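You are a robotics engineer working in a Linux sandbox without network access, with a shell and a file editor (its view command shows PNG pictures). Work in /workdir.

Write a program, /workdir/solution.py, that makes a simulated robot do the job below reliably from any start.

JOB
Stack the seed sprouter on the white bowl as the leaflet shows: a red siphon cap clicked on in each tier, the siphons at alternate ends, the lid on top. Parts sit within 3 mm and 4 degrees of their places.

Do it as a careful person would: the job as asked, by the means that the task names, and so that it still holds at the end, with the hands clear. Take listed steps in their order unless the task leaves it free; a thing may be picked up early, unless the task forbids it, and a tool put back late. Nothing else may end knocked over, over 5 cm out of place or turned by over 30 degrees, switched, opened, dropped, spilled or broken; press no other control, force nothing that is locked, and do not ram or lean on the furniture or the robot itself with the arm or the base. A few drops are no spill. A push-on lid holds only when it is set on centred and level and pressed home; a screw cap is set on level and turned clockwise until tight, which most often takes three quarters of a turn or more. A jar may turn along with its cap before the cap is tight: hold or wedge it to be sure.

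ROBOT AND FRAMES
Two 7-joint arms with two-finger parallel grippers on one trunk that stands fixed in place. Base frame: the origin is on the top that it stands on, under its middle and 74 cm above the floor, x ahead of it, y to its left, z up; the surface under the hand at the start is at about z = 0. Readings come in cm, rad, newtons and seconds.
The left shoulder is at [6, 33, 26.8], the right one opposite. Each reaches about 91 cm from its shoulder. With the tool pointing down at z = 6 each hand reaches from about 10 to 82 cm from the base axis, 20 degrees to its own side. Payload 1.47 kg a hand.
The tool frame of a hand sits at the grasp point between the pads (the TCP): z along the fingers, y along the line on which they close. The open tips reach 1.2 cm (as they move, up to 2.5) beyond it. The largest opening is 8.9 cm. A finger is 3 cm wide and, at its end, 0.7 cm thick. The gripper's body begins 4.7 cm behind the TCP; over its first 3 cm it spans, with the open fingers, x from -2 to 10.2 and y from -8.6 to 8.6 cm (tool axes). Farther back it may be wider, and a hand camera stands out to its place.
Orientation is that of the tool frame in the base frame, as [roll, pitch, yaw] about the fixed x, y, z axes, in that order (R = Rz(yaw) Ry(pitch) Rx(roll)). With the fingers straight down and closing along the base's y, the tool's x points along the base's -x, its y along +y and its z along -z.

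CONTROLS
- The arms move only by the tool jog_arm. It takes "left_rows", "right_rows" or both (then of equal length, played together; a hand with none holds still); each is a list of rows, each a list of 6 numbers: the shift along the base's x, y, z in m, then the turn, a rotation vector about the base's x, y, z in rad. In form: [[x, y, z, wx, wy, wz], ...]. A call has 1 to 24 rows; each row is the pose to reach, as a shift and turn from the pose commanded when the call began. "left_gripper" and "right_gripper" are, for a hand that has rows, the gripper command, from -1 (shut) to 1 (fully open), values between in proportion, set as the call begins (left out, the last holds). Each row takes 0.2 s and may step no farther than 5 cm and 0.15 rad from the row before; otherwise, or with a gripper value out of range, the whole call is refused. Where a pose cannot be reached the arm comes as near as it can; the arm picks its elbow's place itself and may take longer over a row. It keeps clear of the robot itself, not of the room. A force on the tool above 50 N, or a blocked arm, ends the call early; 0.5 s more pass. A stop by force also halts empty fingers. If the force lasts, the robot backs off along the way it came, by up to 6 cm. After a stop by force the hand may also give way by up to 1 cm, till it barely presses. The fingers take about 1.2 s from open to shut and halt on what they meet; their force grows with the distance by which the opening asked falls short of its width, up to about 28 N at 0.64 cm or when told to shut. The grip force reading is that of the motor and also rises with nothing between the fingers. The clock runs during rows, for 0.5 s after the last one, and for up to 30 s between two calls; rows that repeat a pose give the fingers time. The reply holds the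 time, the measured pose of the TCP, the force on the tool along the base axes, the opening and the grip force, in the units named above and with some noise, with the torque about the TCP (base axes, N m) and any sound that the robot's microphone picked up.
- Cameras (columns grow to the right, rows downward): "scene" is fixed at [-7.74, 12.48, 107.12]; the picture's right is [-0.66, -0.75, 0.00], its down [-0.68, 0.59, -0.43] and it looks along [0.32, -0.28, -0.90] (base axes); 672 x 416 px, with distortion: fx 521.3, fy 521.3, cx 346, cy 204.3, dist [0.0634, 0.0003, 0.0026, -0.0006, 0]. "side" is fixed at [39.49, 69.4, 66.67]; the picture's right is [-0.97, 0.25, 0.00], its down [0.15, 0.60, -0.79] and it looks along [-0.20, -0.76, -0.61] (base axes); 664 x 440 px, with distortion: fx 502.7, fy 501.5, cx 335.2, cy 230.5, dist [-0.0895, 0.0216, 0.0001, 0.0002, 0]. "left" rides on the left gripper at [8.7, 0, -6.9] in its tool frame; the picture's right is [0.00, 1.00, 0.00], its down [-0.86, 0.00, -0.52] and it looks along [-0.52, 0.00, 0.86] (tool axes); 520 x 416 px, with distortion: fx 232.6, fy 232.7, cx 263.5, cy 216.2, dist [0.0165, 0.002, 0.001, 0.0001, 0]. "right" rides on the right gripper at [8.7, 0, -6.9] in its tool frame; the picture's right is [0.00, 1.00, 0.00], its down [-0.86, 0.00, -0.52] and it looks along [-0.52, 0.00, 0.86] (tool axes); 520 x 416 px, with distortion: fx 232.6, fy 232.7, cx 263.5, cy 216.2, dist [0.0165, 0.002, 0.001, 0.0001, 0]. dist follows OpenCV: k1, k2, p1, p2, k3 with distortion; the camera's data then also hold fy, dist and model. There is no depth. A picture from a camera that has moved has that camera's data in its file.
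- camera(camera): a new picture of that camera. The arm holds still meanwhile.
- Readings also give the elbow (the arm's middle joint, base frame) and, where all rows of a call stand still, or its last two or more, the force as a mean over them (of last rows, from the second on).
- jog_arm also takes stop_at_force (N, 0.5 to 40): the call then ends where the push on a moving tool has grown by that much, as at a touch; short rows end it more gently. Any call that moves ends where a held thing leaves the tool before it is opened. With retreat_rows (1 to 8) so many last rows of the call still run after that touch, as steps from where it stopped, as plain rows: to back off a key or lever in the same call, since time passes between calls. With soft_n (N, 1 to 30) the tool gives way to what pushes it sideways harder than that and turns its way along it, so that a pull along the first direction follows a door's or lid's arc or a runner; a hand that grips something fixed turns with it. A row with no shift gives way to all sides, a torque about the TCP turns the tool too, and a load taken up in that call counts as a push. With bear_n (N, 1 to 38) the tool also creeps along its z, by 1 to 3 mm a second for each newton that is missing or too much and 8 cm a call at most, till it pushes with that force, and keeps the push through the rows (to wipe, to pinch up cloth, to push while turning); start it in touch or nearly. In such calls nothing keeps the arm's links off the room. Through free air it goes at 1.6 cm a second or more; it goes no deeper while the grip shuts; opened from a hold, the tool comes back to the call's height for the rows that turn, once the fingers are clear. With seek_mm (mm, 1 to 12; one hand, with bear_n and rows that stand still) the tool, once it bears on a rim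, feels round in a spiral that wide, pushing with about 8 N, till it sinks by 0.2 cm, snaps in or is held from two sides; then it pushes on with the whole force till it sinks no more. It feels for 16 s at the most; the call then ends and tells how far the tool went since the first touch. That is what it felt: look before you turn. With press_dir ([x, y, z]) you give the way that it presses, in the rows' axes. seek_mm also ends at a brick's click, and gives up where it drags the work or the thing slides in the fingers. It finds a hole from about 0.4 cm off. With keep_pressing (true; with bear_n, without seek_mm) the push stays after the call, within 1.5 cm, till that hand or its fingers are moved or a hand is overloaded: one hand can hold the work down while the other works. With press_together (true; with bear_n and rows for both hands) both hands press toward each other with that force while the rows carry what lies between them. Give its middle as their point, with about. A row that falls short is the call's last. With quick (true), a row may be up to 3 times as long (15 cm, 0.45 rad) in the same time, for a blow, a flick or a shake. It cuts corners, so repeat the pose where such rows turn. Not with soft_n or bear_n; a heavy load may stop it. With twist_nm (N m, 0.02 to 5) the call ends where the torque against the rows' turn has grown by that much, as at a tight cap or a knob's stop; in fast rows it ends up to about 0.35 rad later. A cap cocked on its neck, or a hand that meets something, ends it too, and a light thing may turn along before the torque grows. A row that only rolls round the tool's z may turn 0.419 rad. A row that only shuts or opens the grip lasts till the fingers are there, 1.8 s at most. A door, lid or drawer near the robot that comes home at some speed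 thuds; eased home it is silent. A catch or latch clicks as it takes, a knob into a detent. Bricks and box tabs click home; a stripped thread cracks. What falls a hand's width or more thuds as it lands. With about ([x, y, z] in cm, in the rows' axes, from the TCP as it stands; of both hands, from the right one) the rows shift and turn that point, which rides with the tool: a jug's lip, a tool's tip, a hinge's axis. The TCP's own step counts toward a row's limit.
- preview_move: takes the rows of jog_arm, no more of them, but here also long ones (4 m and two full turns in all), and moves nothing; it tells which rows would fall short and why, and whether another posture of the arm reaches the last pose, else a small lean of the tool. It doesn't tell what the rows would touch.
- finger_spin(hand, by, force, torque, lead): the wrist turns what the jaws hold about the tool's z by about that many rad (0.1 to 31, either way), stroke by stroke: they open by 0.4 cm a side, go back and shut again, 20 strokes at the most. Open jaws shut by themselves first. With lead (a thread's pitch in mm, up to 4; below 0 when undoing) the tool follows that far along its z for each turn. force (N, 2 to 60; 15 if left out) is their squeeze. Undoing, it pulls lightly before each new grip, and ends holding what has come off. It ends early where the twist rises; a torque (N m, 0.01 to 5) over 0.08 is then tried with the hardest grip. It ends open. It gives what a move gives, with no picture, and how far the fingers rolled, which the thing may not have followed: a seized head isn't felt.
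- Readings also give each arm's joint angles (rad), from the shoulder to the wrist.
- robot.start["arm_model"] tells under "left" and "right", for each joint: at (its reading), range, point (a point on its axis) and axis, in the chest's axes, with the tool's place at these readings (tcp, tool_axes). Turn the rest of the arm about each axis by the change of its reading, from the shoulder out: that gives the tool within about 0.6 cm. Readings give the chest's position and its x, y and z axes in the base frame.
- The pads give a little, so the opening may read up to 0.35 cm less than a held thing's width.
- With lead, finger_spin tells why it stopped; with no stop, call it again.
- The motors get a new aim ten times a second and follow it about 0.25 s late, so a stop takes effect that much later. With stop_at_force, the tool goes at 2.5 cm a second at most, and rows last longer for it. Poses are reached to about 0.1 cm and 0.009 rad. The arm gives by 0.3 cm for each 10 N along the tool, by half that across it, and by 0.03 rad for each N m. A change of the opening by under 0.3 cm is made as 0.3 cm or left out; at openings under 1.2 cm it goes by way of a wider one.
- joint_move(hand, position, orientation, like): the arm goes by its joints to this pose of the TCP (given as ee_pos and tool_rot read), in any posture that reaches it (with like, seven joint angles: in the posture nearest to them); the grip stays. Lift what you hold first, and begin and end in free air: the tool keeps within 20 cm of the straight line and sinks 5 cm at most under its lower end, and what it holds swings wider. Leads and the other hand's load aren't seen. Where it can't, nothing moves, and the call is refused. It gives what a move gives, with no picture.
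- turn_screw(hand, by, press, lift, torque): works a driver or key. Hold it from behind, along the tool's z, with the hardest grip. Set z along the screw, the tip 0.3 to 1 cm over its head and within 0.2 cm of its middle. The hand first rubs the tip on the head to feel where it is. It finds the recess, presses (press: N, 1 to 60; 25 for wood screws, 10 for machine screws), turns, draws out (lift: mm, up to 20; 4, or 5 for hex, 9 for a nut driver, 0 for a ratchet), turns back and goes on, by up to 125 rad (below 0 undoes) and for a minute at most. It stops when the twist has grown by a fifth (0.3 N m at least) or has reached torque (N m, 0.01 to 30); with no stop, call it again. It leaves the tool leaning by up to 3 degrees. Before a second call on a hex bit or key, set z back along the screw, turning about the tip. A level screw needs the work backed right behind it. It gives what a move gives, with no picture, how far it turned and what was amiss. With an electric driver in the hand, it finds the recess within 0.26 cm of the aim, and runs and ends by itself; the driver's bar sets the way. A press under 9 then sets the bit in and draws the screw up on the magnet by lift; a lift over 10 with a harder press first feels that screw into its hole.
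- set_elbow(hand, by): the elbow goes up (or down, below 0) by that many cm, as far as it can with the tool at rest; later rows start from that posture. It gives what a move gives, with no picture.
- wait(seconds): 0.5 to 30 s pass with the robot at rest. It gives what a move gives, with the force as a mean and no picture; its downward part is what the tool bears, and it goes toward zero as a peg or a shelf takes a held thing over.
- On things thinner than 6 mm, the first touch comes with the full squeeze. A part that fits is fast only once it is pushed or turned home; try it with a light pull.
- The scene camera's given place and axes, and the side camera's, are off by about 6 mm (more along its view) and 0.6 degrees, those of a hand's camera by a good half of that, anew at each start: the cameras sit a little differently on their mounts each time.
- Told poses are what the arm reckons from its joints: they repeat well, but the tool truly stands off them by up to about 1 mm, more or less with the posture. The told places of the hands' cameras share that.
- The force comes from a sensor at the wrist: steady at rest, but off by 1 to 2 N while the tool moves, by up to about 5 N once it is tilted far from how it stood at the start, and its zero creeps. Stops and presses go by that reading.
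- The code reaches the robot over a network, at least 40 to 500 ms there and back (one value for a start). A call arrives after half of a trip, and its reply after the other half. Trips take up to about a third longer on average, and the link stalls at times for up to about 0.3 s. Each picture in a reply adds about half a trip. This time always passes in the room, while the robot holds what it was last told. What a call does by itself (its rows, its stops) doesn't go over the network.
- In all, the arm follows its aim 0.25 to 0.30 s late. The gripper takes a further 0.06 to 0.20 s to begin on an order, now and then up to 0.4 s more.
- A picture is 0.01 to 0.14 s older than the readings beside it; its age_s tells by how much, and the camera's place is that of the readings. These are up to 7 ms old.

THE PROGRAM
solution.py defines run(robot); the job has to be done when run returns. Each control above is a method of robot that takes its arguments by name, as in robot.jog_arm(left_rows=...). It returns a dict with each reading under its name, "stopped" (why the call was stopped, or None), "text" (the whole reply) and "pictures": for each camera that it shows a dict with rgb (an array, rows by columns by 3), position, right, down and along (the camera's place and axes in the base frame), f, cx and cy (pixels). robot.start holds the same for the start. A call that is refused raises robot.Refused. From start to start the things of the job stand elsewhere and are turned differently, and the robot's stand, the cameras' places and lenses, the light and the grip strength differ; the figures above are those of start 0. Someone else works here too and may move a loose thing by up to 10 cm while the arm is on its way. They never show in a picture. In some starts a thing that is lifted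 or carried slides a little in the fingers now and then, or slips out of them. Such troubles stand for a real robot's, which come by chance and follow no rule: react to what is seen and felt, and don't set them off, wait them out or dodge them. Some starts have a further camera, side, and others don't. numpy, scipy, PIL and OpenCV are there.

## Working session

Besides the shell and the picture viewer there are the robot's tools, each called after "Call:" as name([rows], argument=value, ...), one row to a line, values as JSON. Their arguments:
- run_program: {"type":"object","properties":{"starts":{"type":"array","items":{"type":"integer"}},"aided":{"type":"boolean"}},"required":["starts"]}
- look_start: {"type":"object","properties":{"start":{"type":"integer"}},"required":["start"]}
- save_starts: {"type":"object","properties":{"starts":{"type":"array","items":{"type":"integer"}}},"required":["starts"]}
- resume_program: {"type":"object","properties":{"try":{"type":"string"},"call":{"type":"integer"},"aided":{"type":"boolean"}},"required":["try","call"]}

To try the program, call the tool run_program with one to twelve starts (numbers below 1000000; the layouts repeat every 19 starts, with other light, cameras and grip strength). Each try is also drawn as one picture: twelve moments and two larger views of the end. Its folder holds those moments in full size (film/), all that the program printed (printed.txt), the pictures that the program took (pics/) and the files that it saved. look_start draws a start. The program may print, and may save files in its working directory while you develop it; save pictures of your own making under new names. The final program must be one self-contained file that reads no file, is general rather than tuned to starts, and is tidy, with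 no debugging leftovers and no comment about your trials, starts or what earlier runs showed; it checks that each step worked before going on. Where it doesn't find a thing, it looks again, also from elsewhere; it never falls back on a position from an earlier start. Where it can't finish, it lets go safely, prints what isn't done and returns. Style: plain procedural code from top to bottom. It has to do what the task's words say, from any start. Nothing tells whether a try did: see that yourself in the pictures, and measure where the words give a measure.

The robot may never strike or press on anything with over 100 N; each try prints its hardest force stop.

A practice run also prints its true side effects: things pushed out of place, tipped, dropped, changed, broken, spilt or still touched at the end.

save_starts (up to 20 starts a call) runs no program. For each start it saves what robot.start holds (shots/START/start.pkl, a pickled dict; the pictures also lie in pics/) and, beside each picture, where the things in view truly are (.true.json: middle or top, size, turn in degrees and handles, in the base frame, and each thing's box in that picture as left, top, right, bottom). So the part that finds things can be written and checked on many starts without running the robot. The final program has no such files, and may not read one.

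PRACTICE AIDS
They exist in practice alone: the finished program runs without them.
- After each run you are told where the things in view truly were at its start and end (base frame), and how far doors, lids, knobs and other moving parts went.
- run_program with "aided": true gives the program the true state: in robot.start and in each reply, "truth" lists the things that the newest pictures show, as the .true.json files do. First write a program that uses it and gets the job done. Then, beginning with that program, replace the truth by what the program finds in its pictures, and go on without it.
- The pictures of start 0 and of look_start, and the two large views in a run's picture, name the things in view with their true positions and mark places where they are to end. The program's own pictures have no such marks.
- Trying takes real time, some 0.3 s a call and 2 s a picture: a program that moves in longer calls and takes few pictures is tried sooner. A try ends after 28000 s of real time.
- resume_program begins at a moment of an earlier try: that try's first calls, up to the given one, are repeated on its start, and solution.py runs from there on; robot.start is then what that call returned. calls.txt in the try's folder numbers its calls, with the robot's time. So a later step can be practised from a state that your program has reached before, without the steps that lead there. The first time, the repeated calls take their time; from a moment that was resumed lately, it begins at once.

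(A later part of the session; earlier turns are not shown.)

```bash
cd /workdir && wc -l src/*.py && cat src/a_head.py src/b_motion.py
```

```text
  117 src/a_head.py
  399 src/b_motion.py
  425 src/c_vision.py
  284 src/d_look.py
  318 src/e_handle.py
  221 src/f_caps.py
   74 src/g_run.py
 1838 total
"""Stack the seed sprouter on its bowl in the leaflet's order: tier, cap, tier, cap, tier, cap, lid.

Lengths are in cm, forces in N.  A thing is a dict with its kind, its place p and its axes R.
The origin of a bowl or tier is the middle of its rim, with x toward the (first) siphon; that of
the lid is the middle of its upper face; that of a cap is its middle, with z toward its shut end.
"""
import cv2
import numpy as np
from scipy.ndimage import gaussian_filter1d, map_coordinates
from scipy.optimize import least_squares
from scipy.spatial.distance import cdist
from scipy.spatial.transform import Rotation

# ---------------------------------------------------------------- the parts

HALF_LENGTH, HALF_WIDTH, CORNER = 7.5, 5.0, 1.6
WALL = 0.28
BOWL_HEIGHT = 4.8
TIER_RISE = 3.4             # from rim to rim in the stack
FOOT = 0.6                  # how far a tier or the lid reaches into the rim below it
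LID_PLATE = 0.3
KNOB_RADIUS, KNOB_HEIGHT = 1.1, 2.0
CAP_RADIUS, CAP_HALF = 0.85, 1.1
SPIGOT = np.array([4.85, 0.0, -3.2])     # the cap's seat in a tier
BOARD = 0.9
LEAFLET_HALF, LEAFLET_DEPTH, LEAFLET_HEIGHT = 21.0, 19.3, 26.5
COLOUR = {"bowl": "white", "tier": "green", "lid": "white", "cap": "red"}
# How far a standing thing's place (cm) and turn (rad) may be off a rough sighting.
STANDING = {"bowl": (3, 3, 0.05, 1e-3, 1e-3, 0.2), "tier": (3, 3, 0.5, 0.01, 0.01, 0.2), "lid": (3, 3, 0.7, 0.1, 0.1, 0.2)}
# The same for a held thing, along and about the tool's axes.
SLIDE = {"tier": (0.4, 0.05, 0.3, 0.01, 0.06, 0.005), "lid": (0.3, 0.1, 0.2, 0.005, 0.05, 0.05),
         "cap": (0.15, 0.04, 0.15, 0.001, 0.001, 0.001)}
OPEN_GAP = {"tier": 2.5, "lid": 4.2, "cap": 3.2}
HELD_GAP = {"tier": (0.12, 0.6), "lid": (1.5, 2.7), "cap": (1.3, 2.95)}
DEPTH = {"bowl": BOWL_HEIGHT, "tier": TIER_RISE + FOOT, "lid": LID_PLATE + FOOT}

# ---------------------------------------------------------------- the robot

HANDS = ("right", "left")
MIRROR = {"left": -1.0, "right": 1.0}
SHOULDER = {"left": np.array([6.0, 33.0, 26.8]), "right": np.array([6.0, -33.0, 26.8])}
LINKS = np.array([[0, 0, 0], [0, 0, 0], [0, 0, 29.3], [5.25, 0, 0], [-7.75, 0, 34.25], [0, 0, 0], [-7.6, 0, 9.7]])
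JOINT_MIN = np.array([-3.05, -1.4, -1.6, 0.45, -2.1, 0.0, -3.05])
JOINT_MAX = np.array([3.05, 2.05, 1.6, 3.159, 2.1, 3.10, 3.05])
JOINT_SPARE = np.array([0.25, 0.35, 0.25, 0.14, 0.2, 0.15, 0.25])
SELF_ROOM = 3.6             # the robot keeps this far from its own links
# Balls that fill the right arm (the left one mirrors it): link, place in the link's frame, radius.
ARM_BALLS = np.array([
    (0, 0, 0, -28.8, 5.0), (0, 0, 0, -22, 4.8), (0, 0, 0, -17, 4.6), (0, 0, 0, -12, 4.6), (0, 0, 0, -6, 4.8),
    (0, 0, 0, 0, 5), (1, 0, 7.5, 0, 5), (1, 0, 7.5, 6, 4.6), (1, 0, 7.5, 12, 5), (1, 0, 0, 12, 5),
    (1, 0, 0, 18, 4.6), (2, 2, 0, -6, 5), (2, 5.25, 0, 0, 5), (3, 0, -7.5, 0, 4.8), (3, -7.75, -7.5, 7.75, 4.8),
    (3, -7.75, 0, 8, 4.8), (3, -7.75, 0, 14, 4.2), (4, 0, 0, -15, 4.2), (4, 0, -3, -10, 3.6), (4, 0, -7, -5, 3.4),
    (4, 0, -7, 0, 4), (5, 0, 0, 0, 4.2), (5, -7.6, 0, -3, 4.6), (5, -7.6, 0, 4, 4.2)])
# The post between the arms, as balls in the base frame.
POST_BALLS = np.array([(0, 0, 0, 6), (5, 0, 9, 4.5), (0, 0, 9, 4.5), (-7, 0, 9, 4.5)]
                      + [(-0.255 * (z - 10), 0, z, 3) for z in range(14, 75, 4)])
CAMERA_PLACE = np.array([8.66, 0.0, -6.88])         # in the tool frame
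CAMERA_SLANT = 31.1
CAMERA_ALONG = np.array([-np.sin(np.radians(CAMERA_SLANT)), 0.0, np.cos(np.radians(CAMERA_SLANT))])
CAMERA_DOWN = np.cross(CAMERA_ALONG, [0.0, 1.0, 0.0])
MOUNT_DOUBT = np.array([0.25, 0.25, 0.5, 0.005, 0.005, 0.005])
ARM_DOUBT = 0.04            # how far the tool may stand off its told place
LOOKOUT = np.array([0.0, -0.95, 0.0, 2.42, 0.2, 1.42, 0.0])
PARKED = np.array([0.0, -0.7, 0.0, 1.7, 0.0, 2.0, 0.0])
BLUR = 0.25                 # pixels
WIDE = 8.9
PAD_HALF = 1.5
LEANS = (-40, -30, -15, 0, 15, 30, 45, 50, 60)      # of the tool, in degrees, at which it can work on the table
SAFE_HEIGHT = 5.6           # over all that lies loose on the table
UP = np.array([0.0, 0.0, 1.0])

# What the program knows: the newest readings, the cameras' corrections and the things on the table.
state = {}


def turn(axis, degrees):
    return Rotation.from_euler(axis, degrees, degrees=True).as_matrix()


def unit(v):
    return v / np.maximum(np.linalg.norm(v, axis=-1, keepdims=True), 1e-9)


def yaw_of(R):
    return np.degrees(np.arctan2(R[1, 0], R[0, 0]))


def tilt_of(R):
    return np.degrees(np.arccos(np.clip(R[2, 2], -1, 1)))


def angle_between(A, B):
    return np.degrees(Rotation.from_matrix(A @ B.T).magnitude())


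def wrap(degrees):
    return (degrees + 180) % 360 - 180


def thing(kind, p, R):
    return {"kind": kind, "p": np.array(p, float), "R": np.array(R, float)}


def tool_axes(yaw, lean=0.0):
    """Fingers down, camera toward yaw; a lean above 0 raises the camera's side."""
    return turn("z", yaw) @ turn("y", -lean) @ np.diag([1.0, -1.0, -1.0])


def tip_reach(gap):
    """How far the finger tips stand beyond the TCP at this opening."""
    return np.sqrt(5.5 ** 2 - (gap / 2 - 0.9) ** 2) - 3.0


def other(hand):
    return "left" if hand == "right" else "right"


# ---------------------------------------------------------------- kinematics

def forward(hand, q):
    """For many sets of joint angles: TCP, tool axes, and each link's origin and axes."""
    q = np.atleast_2d(q)
    R = np.tile(np.eye(3), (len(q), 1, 1))
    p = np.tile(SHOULDER[hand], (len(q), 1))
    origins, frames = [], []
    for i in range(7):
        p = p + R @ LINKS[i]
        angle = q[:, i:i + 1] * (1.0 if i % 2 else MIRROR[hand])
        c, s = np.cos(angle), np.sin(angle)
        x, y, z = R[:, :, 0], R[:, :, 1], R[:, :, 2]
        R = np.stack([c * x - s * z, y, s * x + c * z] if i % 2 else [c * x + s * y, c * y - s * x, z], -1)
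        origins.append(p)
        frames.append(R)
    return p + 15.0 * R[:, :, 2], R * [-1, -1, 1], np.stack(origins, 1), np.stack(frames, 1)


def inverse(hand, p, R, q, rounds):
    """Joint angles near q that reach the poses p, R, and which of them do."""
    q = np.array(q, float)
    miss = np.ones(len(q))
    for _ in range(rounds):
        todo = np.flatnonzero(miss > 5e-4)
        if not len(todo):
            break
        tcp, tool, origins, frames = forward(hand, q[todo])
        axes = np.where((np.arange(7) % 2 == 1)[:, None], frames[..., 1], MIRROR[hand] * frames[..., 2])
        error = np.hstack([(p[todo] - tcp) / 25, Rotation.from_matrix(R[todo] @ tool.transpose(0, 2, 1)).as_rotvec()])
        J = np.concatenate([np.cross(axes, tcp[:, None] - origins) / 25, axes], 2)
        step = (J @ np.linalg.solve(J.transpose(0, 2, 1) @ J + 1e-3 * np.eye(6), error[..., None]))[..., 0]
        q[todo] += step * np.minimum(1, 0.5 / (np.abs(step).max(1, keepdims=True) + 1e-9))
        miss[todo] = np.abs(error).max(1)
    return q, miss < 2e-3


def first_guesses(hand, p, R):
    """Postures to begin the search from: the elbow up or to a side."""
    w = p - 24.7 * R[:, :, 2] - SHOULDER[hand]
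    heading = np.arctan2(w[:, 1], w[:, 0])
    pitch = np.arctan2(R[:, 0, 2] * np.cos(heading) + R[:, 1, 2] * np.sin(heading), R[:, 2, 2]) % (2 * np.pi)
    guesses = []
    for swivel, roll in ((0, 0), (0.6, 0), (-0.6, 0), (0.7, 1.2), (-0.7, -1.2)):
        out = np.maximum(np.hypot(w[:, 0], w[:, 1]) - 7 * np.cos(roll), 5)
        d = np.clip(np.hypot(out, w[:, 2]), 16, 63)
        q2 = 1.394 - np.arctan2(w[:, 2], out) - np.arccos((29.77 ** 2 + d * d - 35.12 ** 2) / (2 * 29.77 * d))
        q4 = 3.542 - np.arccos((29.77 ** 2 + 35.12 ** 2 - d * d) / (2 * 29.77 * 35.12))
        zero = np.zeros(len(p))
        q = np.stack([MIRROR[hand] * heading - swivel, q2, zero + swivel, q4, zero + roll, pitch - q2 - q4, zero], 1)
        rest = forward(hand, q)[1].transpose(0, 2, 1) @ R
        q[:, 6] = MIRROR[hand] * np.arctan2(rest[:, 1, 0] - rest[:, 0, 1], rest[:, 0, 0] + rest[:, 1, 1])
        guesses.append(q)
    return np.stack(guesses, 1)


# ---------------------------------------------------------------- keeping clear

def hand_balls(gap):
    """Balls that fill a hand, in the tool frame: place, radius, and the room that each is to keep."""
    tip = tip_reach(gap)
    balls = [(0, 0, -16.5, 4.4, 0.8), (9.3, 0, -8.3, 2.0, 0.5), (6, 0, -10.7, 1.2, 0.5)]
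    for s in (-1, 1):
        balls += [(0, 2 * s, -8, 3.3, 0.6), (0, 1.3 * s, -12, 3.7, 0.6), (1.5, 3.6 * s, -6, 1.6, 0.5),
                  (-1.2, 3.6 * s, -6, 1.6, 0.5), (-4.5, 0.8 * s, -9.4, 1.9, 0.4),
                  (0, s * (4 + 0.37 * gap), -4.9, 1.4, 0.4), (0, s * (gap / 2 + 1.3), tip - 4.4, 1.3, 0.3)]
        balls += [(x, s * (gap / 2 + 0.35), tip - 0.35, 0.36, 0.1) for x in (-1.15, -0.4, 0.4, 1.15)]
        balls += [(x, s * (gap / 2 + 0.65), tip - z, 0.66, 0.1) for x in (-0.9, 0, 0.9) for z in (1.7, 2.9)]
    return np.array(balls)


def outline(inset=0.0, per_side=0):
    """Points round the rounded rectangle of bowl, tiers and lid."""
    points = []
    for k, (sx, sy) in enumerate(((1, 1), (-1, 1), (-1, -1), (1, -1))):
        angles = (k + np.linspace(0, 1, 7)) * np.pi / 2
        arc = (CORNER - inset) * np.stack([np.cos(angles), np.sin(angles)], 1)
        points.append(arc + [sx * (HALF_LENGTH - CORNER), sy * (HALF_WIDTH - CORNER)])
    for k in range(4):
        points[k] = np.vstack([points[k], np.linspace(points[k][-1], points[(k + 1) % 4][0], per_side + 2)[1:-1]])
    return np.vstack(points)


def load_balls(load):
    """Balls round a held thing, whose pose is given in the tool frame."""
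    if load["kind"] == "cap":
        return np.array([[*load["p"], 1.0, 0.0]])
    ring = outline(0.5, 4)[::2]
    heights = {-0.5, 0.5 - DEPTH[load["kind"]]}
    points = np.vstack([np.c_[ring, np.full(len(ring), z)] for z in heights]) @ load["R"].T + load["p"]
    return np.c_[points, np.full(len(points), 0.5), np.full(len(points), 0.3)]


def robot_balls(hand, q, gap, load=None):
    """Centres of the balls of an arm, its hand and its load; their radii, room and link numbers."""
    tcp, tool, origins, frames = forward(hand, q)
    links = ARM_BALLS[:, 0].astype(int)
    local = ARM_BALLS[:, 1:4] * [1, MIRROR[hand], 1]
    arm = origins[:, links] + np.einsum("nkij,kj->nki", frames[:, links], local)
    end = hand_balls(gap) if load is None else np.vstack([hand_balls(gap), load_balls(load)])
    centres = np.concatenate([arm, tcp[:, None] + end[:, :3] @ tool.transpose(0, 2, 1)], 1)
    return (centres, np.r_[ARM_BALLS[:, 4], end[:, 3]], np.r_[np.full(len(links), 1.0), end[:, 4]],
            np.r_[links, np.full(len(end), 7)])


def prism_distance(across, z, bottom, top):
    along = np.maximum(z - top, bottom - z)
    return np.hypot(np.maximum(across, 0), np.maximum(along, 0)) + np.minimum(np.maximum(across, along), 0)


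def across_outline(points):
    """Signed distance from the rounded rectangle, as seen from above."""
    a, b = np.abs(points[..., 0]) - HALF_LENGTH + CORNER, np.abs(points[..., 1]) - HALF_WIDTH + CORNER
    return np.hypot(np.maximum(a, 0), np.maximum(b, 0)) + np.minimum(np.maximum(a, b), 0) - CORNER


def distance_to(item, points):
    """Signed distance of points from a thing."""
    v = (points - item["p"]) @ item["R"]
    x, y, z = v[..., 0], v[..., 1], v[..., 2]
    if item["kind"] == "cap":
        return prism_distance(np.hypot(x, y) - CAP_RADIUS, z, -CAP_HALF, CAP_HALF)
    if item["kind"] == "leaflet":
        ramp = (z * LEAFLET_DEPTH - x * LEAFLET_HEIGHT) / np.hypot(LEAFLET_DEPTH, LEAFLET_HEIGHT)
        return np.maximum(np.maximum(ramp, z - LEAFLET_HEIGHT), np.abs(y) - LEAFLET_HALF) - 1.0
    across = across_outline(v)
    if item["kind"] == "lid":
        knob = prism_distance(np.hypot(x, y) - KNOB_RADIUS, z, 0, KNOB_HEIGHT)
        return np.minimum(prism_distance(across, z, -DEPTH["lid"], 0), knob)
    bottom = -DEPTH[item["kind"]]
    walls = prism_distance(np.abs(across + WALL / 2) - WALL / 2, z, bottom, 0)
    return np.minimum(walls, prism_distance(across, z, bottom, bottom + 0.6))


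def stack_parts():
    """The bowl and what has been stacked on it."""
    bowl = state["bowl"]
    if bowl is None:
        return []
    return [bowl] + [tier_seat(level) for level in range(state["level"])]


def tier_seat(level):
    """Where the tier of this level belongs: the siphons lie at alternate ends."""
    bowl = state["bowl"]
    return thing("tier", bowl["p"] + UP * TIER_RISE * (level + 1), bowl["R"] @ turn("z", 180 * level))


def obstacles(spare=()):
    items = stack_parts() + state["tiers"] + state["caps"] + [state["lid"], state["leaflet"]]
    return [item for item in items if item is not None and not any(item is s for s in spare)]


def ball_gaps(centres, radii, balls):
    gaps = cdist(centres.reshape(-1, 3), balls[:, :3]) - balls[:, 3]
    return gaps.min(1).reshape(centres.shape[:2]) - radii


def clearance(hand, q, gap, load=None, spare=(), floor=-0.5, partner=PARKED):
    """The least room to spare of each posture; below 0 it comes too near something."""
    centres, radii, room, links = robot_balls(hand, q, gap, load)
    moving = links >= 1
    C, r = centres[:, moving], radii[moving] + room[moving]
    ground = np.maximum(np.where(room[moving] > 0.35, BOARD, -1.0), floor)
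    front = state["front"] - C[..., 0]
    spaces = [np.minimum(C[..., 2] - ground, np.minimum(front, C[..., 1] - state["side"])) - r]
    spaces += [distance_to(item, C) - r for item in obstacles(spare)]
    rest, rest_radii = robot_balls(other(hand), partner, WIDE)[:2]
    spaces.append(ball_gaps(C, radii[moving] + SELF_ROOM, np.vstack([POST_BALLS, np.c_[rest[0], rest_radii]])))
    least = np.min(spaces, axis=(0, 2))
    for near, far, margin in ((links <= 1, links >= 4, SELF_ROOM), ((links == 2) | (links == 3), links >= 5, 0.5),
                              (links == 4, links == 7, 0.5)):
        gaps = np.linalg.norm(centres[:, near, None] - centres[:, None, far], axis=3)
        least = np.minimum(least, (gaps - radii[near, None] - radii[far]).min((1, 2)) - margin)
    return least


def best_postures(hand, routes, gap, load, spare, floor):
    """Routes are lists of tool poses that lie a short straight move apart.

    Gives the cost of each route (inf: not to be done) and the posture at its last pose.
    """
    places = np.array([[p for p, _ in route] for route in routes])
    axes = np.array([[R for _, R in route] for route in routes])
    q = first_guesses(hand, places[:, 0], axes[:, 0])
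    owner = np.repeat(np.arange(len(routes)), q.shape[1])
    q = q.reshape(-1, 7)
    cost = np.zeros(len(q))
    for k in range(places.shape[1]):
        q, good = inverse(hand, places[owner, k], axes[owner, k], q, 12 if k else 25)
        if k == 0:
            q = np.where(np.arange(7) % 2 == 0, (q + np.pi) % (2 * np.pi) - np.pi, q)
        good &= ((q > JOINT_MIN + JOINT_SPARE) & (q < JOINT_MAX - JOINT_SPARE)).all(1)
        good &= np.linalg.norm((forward(hand, q)[2][:, 5] - SHOULDER[hand])[:, :2], axis=1) > 9
        q, owner, cost = q[good], owner[good], cost[good]
        if not len(q):
            break
        room = clearance(hand, q, gap, load, spare, floor)
        awkward = (0.6 * np.abs(q[:, 2]) + 0.4 * np.abs(q[:, 4]) + 3 * np.maximum(0.35 - np.abs(q[:, 5]), 0)
                   + np.maximum(np.abs(q[:, 6]) - 2.3, 0) + 3 * np.maximum(q[:, 3] - 2.9, 0))
        cost += (awkward + 1.5 * np.maximum(1 - room, 0)) / places.shape[1]
        q, owner, cost = q[room > 0], owner[room > 0], cost[room > 0]
    cost += 0.15 * np.abs(q - joints(hand)).max(1, initial=0)
    for posture in state["unreached"][hand]:
        cost += 3.0 * (np.abs(q - posture).max(1, initial=0) < 0.25)
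    costs, postures = np.full(len(routes), np.inf), np.zeros((len(routes), 7))
    for i in np.argsort(-cost):
        costs[owner[i]], postures[owner[i]] = cost[i], q[i]
    return costs, postures


def choose(hand, options, gap, load=None, spare=(), floor=-0.5):
    """The cheapest of these options (each has a cost and a route) that the hand can do, with its posture, or None."""
    options = sorted(options, key=lambda option: option["cost"])
    best = None
    for k in range(0, len(options), 24):
        batch = options[k:k + 24]
        if best and batch[0]["cost"] + 0.4 > best["cost"]:
            break
        costs, postures = best_postures(hand, [option["route"] for option in batch], gap, load, spare, floor)
        for option, cost, posture in zip(batch, costs + [option["cost"] for option in batch], postures):
            if cost < (best["cost"] if best else np.inf):
                best = {**option, "cost": cost, "hand": hand, "posture": posture}
    return best


def cheapest(plans):
    return min((plan for plan in plans if plan), key=lambda plan: plan["cost"], default=None)


def lowest(p, R, gap, load=None):
    """The height of the lowest point of a hand and its load."""
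    balls = hand_balls(gap) if load is None else np.vstack([hand_balls(gap), load_balls(load)])
    return (p[2] + balls[:, :3] @ R[2] - balls[:, 3] - balls[:, 4]).min()


def hover_over(p, R, gap, load=None, least=3.0):
    """The pose straight over this one from which the hand may travel."""
    return p + UP * max(least, SAFE_HEIGHT + 0.8 - lowest(p, R, gap, load)), R


def line_between(a, b):
    return np.linspace(a, b, int(np.abs(b - a)[:6].max() / 0.06 + np.abs(b - a)[6] / 0.15) + 3)


def find_path(hand, goal, gap, load):
    """Postures to pass through on the way to goal, or None."""
    start, partner = joints(hand), joints(other(hand))
    least = min(0.0, clearance(hand, np.array([start, goal]), gap, load, (), SAFE_HEIGHT, partner).min() - 0.05)

    def free(a, b):
        line = line_between(a, b)
        ends = np.minimum(np.arange(len(line)), np.arange(len(line))[::-1])
        return (clearance(hand, line, gap, load, (), SAFE_HEIGHT, partner) > least + np.minimum(0.1 * ends, 0.4)).all()

    if free(start, goal):
        return [goal]
    tcp, tool = forward(hand, np.array([start, goal]))[:2]
    for rise in (4, 8, 14):
        (a, b), good = inverse(hand, tcp + UP * rise, tool, np.array([start, goal]), 20)
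        if good.all() and (np.array([a, b]) > JOINT_MIN).all() and (np.array([a, b]) < JOINT_MAX).all():
            for path in ([a, goal], [b, goal], [a, b, goal]):
                if all(free(u, v) for u, v in zip([start] + path, path)):
                    return path
    random = np.random.default_rng(1)
    trees = [[[start]], [[goal]]]
    for k in range(400):
        grow, meet = trees[k % 2], trees[1 - k % 2]
        base = grow[random.integers(len(grow))]
        via = base[-1] + random.uniform(0, 0.6) * (meet[0][0] - base[-1]) + random.normal(0, 0.35, 7)
        via = np.clip(via, JOINT_MIN + JOINT_SPARE, JOINT_MAX - JOINT_SPARE)
        if forward(hand, via)[2][0, :, 2].max() < 70 and free(base[-1], via):
            grow.append(base + [via])
            near = min(meet, key=lambda branch: np.abs(branch[-1] - via).sum() + len(branch))
            if free(via, near[-1]):
                path = grow[-1] + near[::-1]
                return (path[::-1] if k % 2 else path)[1:]
    return None


# ---------------------------------------------------------------- moving

def call(control, **arguments):
    """Use a control; keep its readings and what was heard."""
    reply = getattr(state["robot"], control)(**arguments)
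    state["read"].update(reply)
    state["heard"] += str(reply.get("heard", ""))
    return reply


def joints(hand):
    return np.array(state["read"][hand + "_joint angles"], float)


def opening(hand):
    return state["read"][hand + "_finger_gap"]


def force(hand):
    return np.array(state["read"][hand + "_contact_force"], float)


def pose(hand):
    read = state["read"]
    return np.array(read[hand + "_ee_pos"], float), Rotation.from_euler("xyz", read[hand + "_tool_rot"]).as_matrix()


def set_gap(hand, gap):
    command = float(np.clip(2 * gap / WIDE - 1, -1, 1))
    for _ in range(2):
        if gap == 0 or abs(opening(hand) - gap) > 0.3:
            call("jog_arm", **{hand + "_rows": [[0.0] * 6], hand + "_gripper": command})
        if gap == 0 and state["read"][hand + "_grasp_force"] > 10:
            break


def jog(hand, p, R=None, pace=2.5, **options):
    """A straight move to a pose, at pace cm a row; tells why it stopped, if it did."""
    p0, R0 = pose(hand)
    shift = (p - p0) / 100
    rotation = np.zeros(3) if R is None else Rotation.from_matrix(R @ R0.T).as_rotvec()
    count = int(np.clip(np.ceil(max(np.linalg.norm(p - p0) / pace, np.linalg.norm(rotation) / 0.1)), 1, 24))
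    rows = [(np.r_[shift, rotation] * (k + 1) / count).tolist() for k in range(count)]
    return call("jog_arm", **{hand + "_rows": rows}, **options)["stopped"]


def settle(hand, p, R):
    """Go to a near pose as exactly as the arm can."""
    for _ in range(3):
        now, axes = pose(hand)
        if np.linalg.norm(now - p) < 0.04 and angle_between(axes, R) < 0.3:
            break
        if jog(hand, p, R, pace=1.5):
            return False
    return np.linalg.norm(pose(hand)[0] - p) < 0.3


def lower(hand, p, R, touch=3.5):
    """Go down to a pose, the last of it slowly, and stop at a touch; gives how far short the hand stays."""
    stopped = None
    if pose(hand)[0][2] - p[2] > 1.7:
        stopped = jog(hand, p + UP * 1.2, R, pace=0.35, stop_at_force=touch + 1)
    if not stopped:
        stopped = jog(hand, p, R, pace=0.12, stop_at_force=touch)
    log("   lowered", pose(hand)[0] - p, force(hand), bool(stopped))
    return pose(hand)[0][2] - p[2]


def rise(hand, by, pace=1.5):
    return jog(hand, pose(hand)[0] + UP * by, pace=pace)


def come_clear(hand):
    """Go straight up till the hand and its load are clear of all things."""
    for _ in range(3):
        gap, load = opening(hand), state["load"][hand]
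        missing = SAFE_HEIGHT + 0.2 - lowest(*pose(hand), gap, load)
        if missing < 0 and min((distance_to(item, pose(hand)[0]) for item in stack_parts()), default=9) > 3.2:
            break
        rise(hand, max(missing + 0.5, 2.5))


def joint_line(hand, goal):
    """Go by the joints, in pieces short enough to stay on the path that was checked."""
    line = line_between(joints(hand), goal)
    tcp, tool = forward(hand, line)[:2]
    chord = np.linspace(tcp[0], tcp[-1], len(tcp))
    if np.linalg.norm(tcp - chord, axis=1).max() < 10 and min(tcp[0, 2], tcp[-1, 2]) - tcp[:, 2].min() < 3:
        try:
            return not call("joint_move", hand=hand, position=tcp[-1].tolist(), like=goal.tolist(),
                            orientation=Rotation.from_matrix(tool[-1]).as_euler("xyz").tolist())["stopped"]
        except state["robot"].Refused:
            log("REFUSED", hand, joints(hand), goal)
            if len(line) <= 8:
                return not jog(hand, tcp[-1], tool[-1], pace=1.5) and np.linalg.norm(pose(hand)[0] - tcp[-1]) < 0.6
    return joint_line(hand, line[len(line) // 2]) and joint_line(hand, goal)


def go_to(hand, goal):
    """Take the hand, and what it holds, to a posture through free air."""
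    if np.abs(joints(hand) - goal).max() < 0.03:
        return True
    come_clear(hand)
    path = find_path(hand, goal, opening(hand), state["load"][hand])
    log("NO PATH", hand, joints(hand), goal) if path is None else None
    done = path is not None and all(joint_line(hand, q) for q in path)
    log("OFF POSTURE", hand, goal, joints(hand)) if done and np.abs(joints(hand) - goal).max() > 0.3 else None
    return done


def travel(plan):
    """Park the other arm and go to a plan's posture."""
    idle = other(plan["hand"])
    if np.abs(joints(idle) - PARKED).max() > 0.2 and not (go_to(idle, LOOKOUT) and go_to(idle, PARKED)):
        return False
    if go_to(plan["hand"], plan["posture"]):
        return True
    state["unreached"][plan["hand"]].append(plan["posture"])
    return False
```

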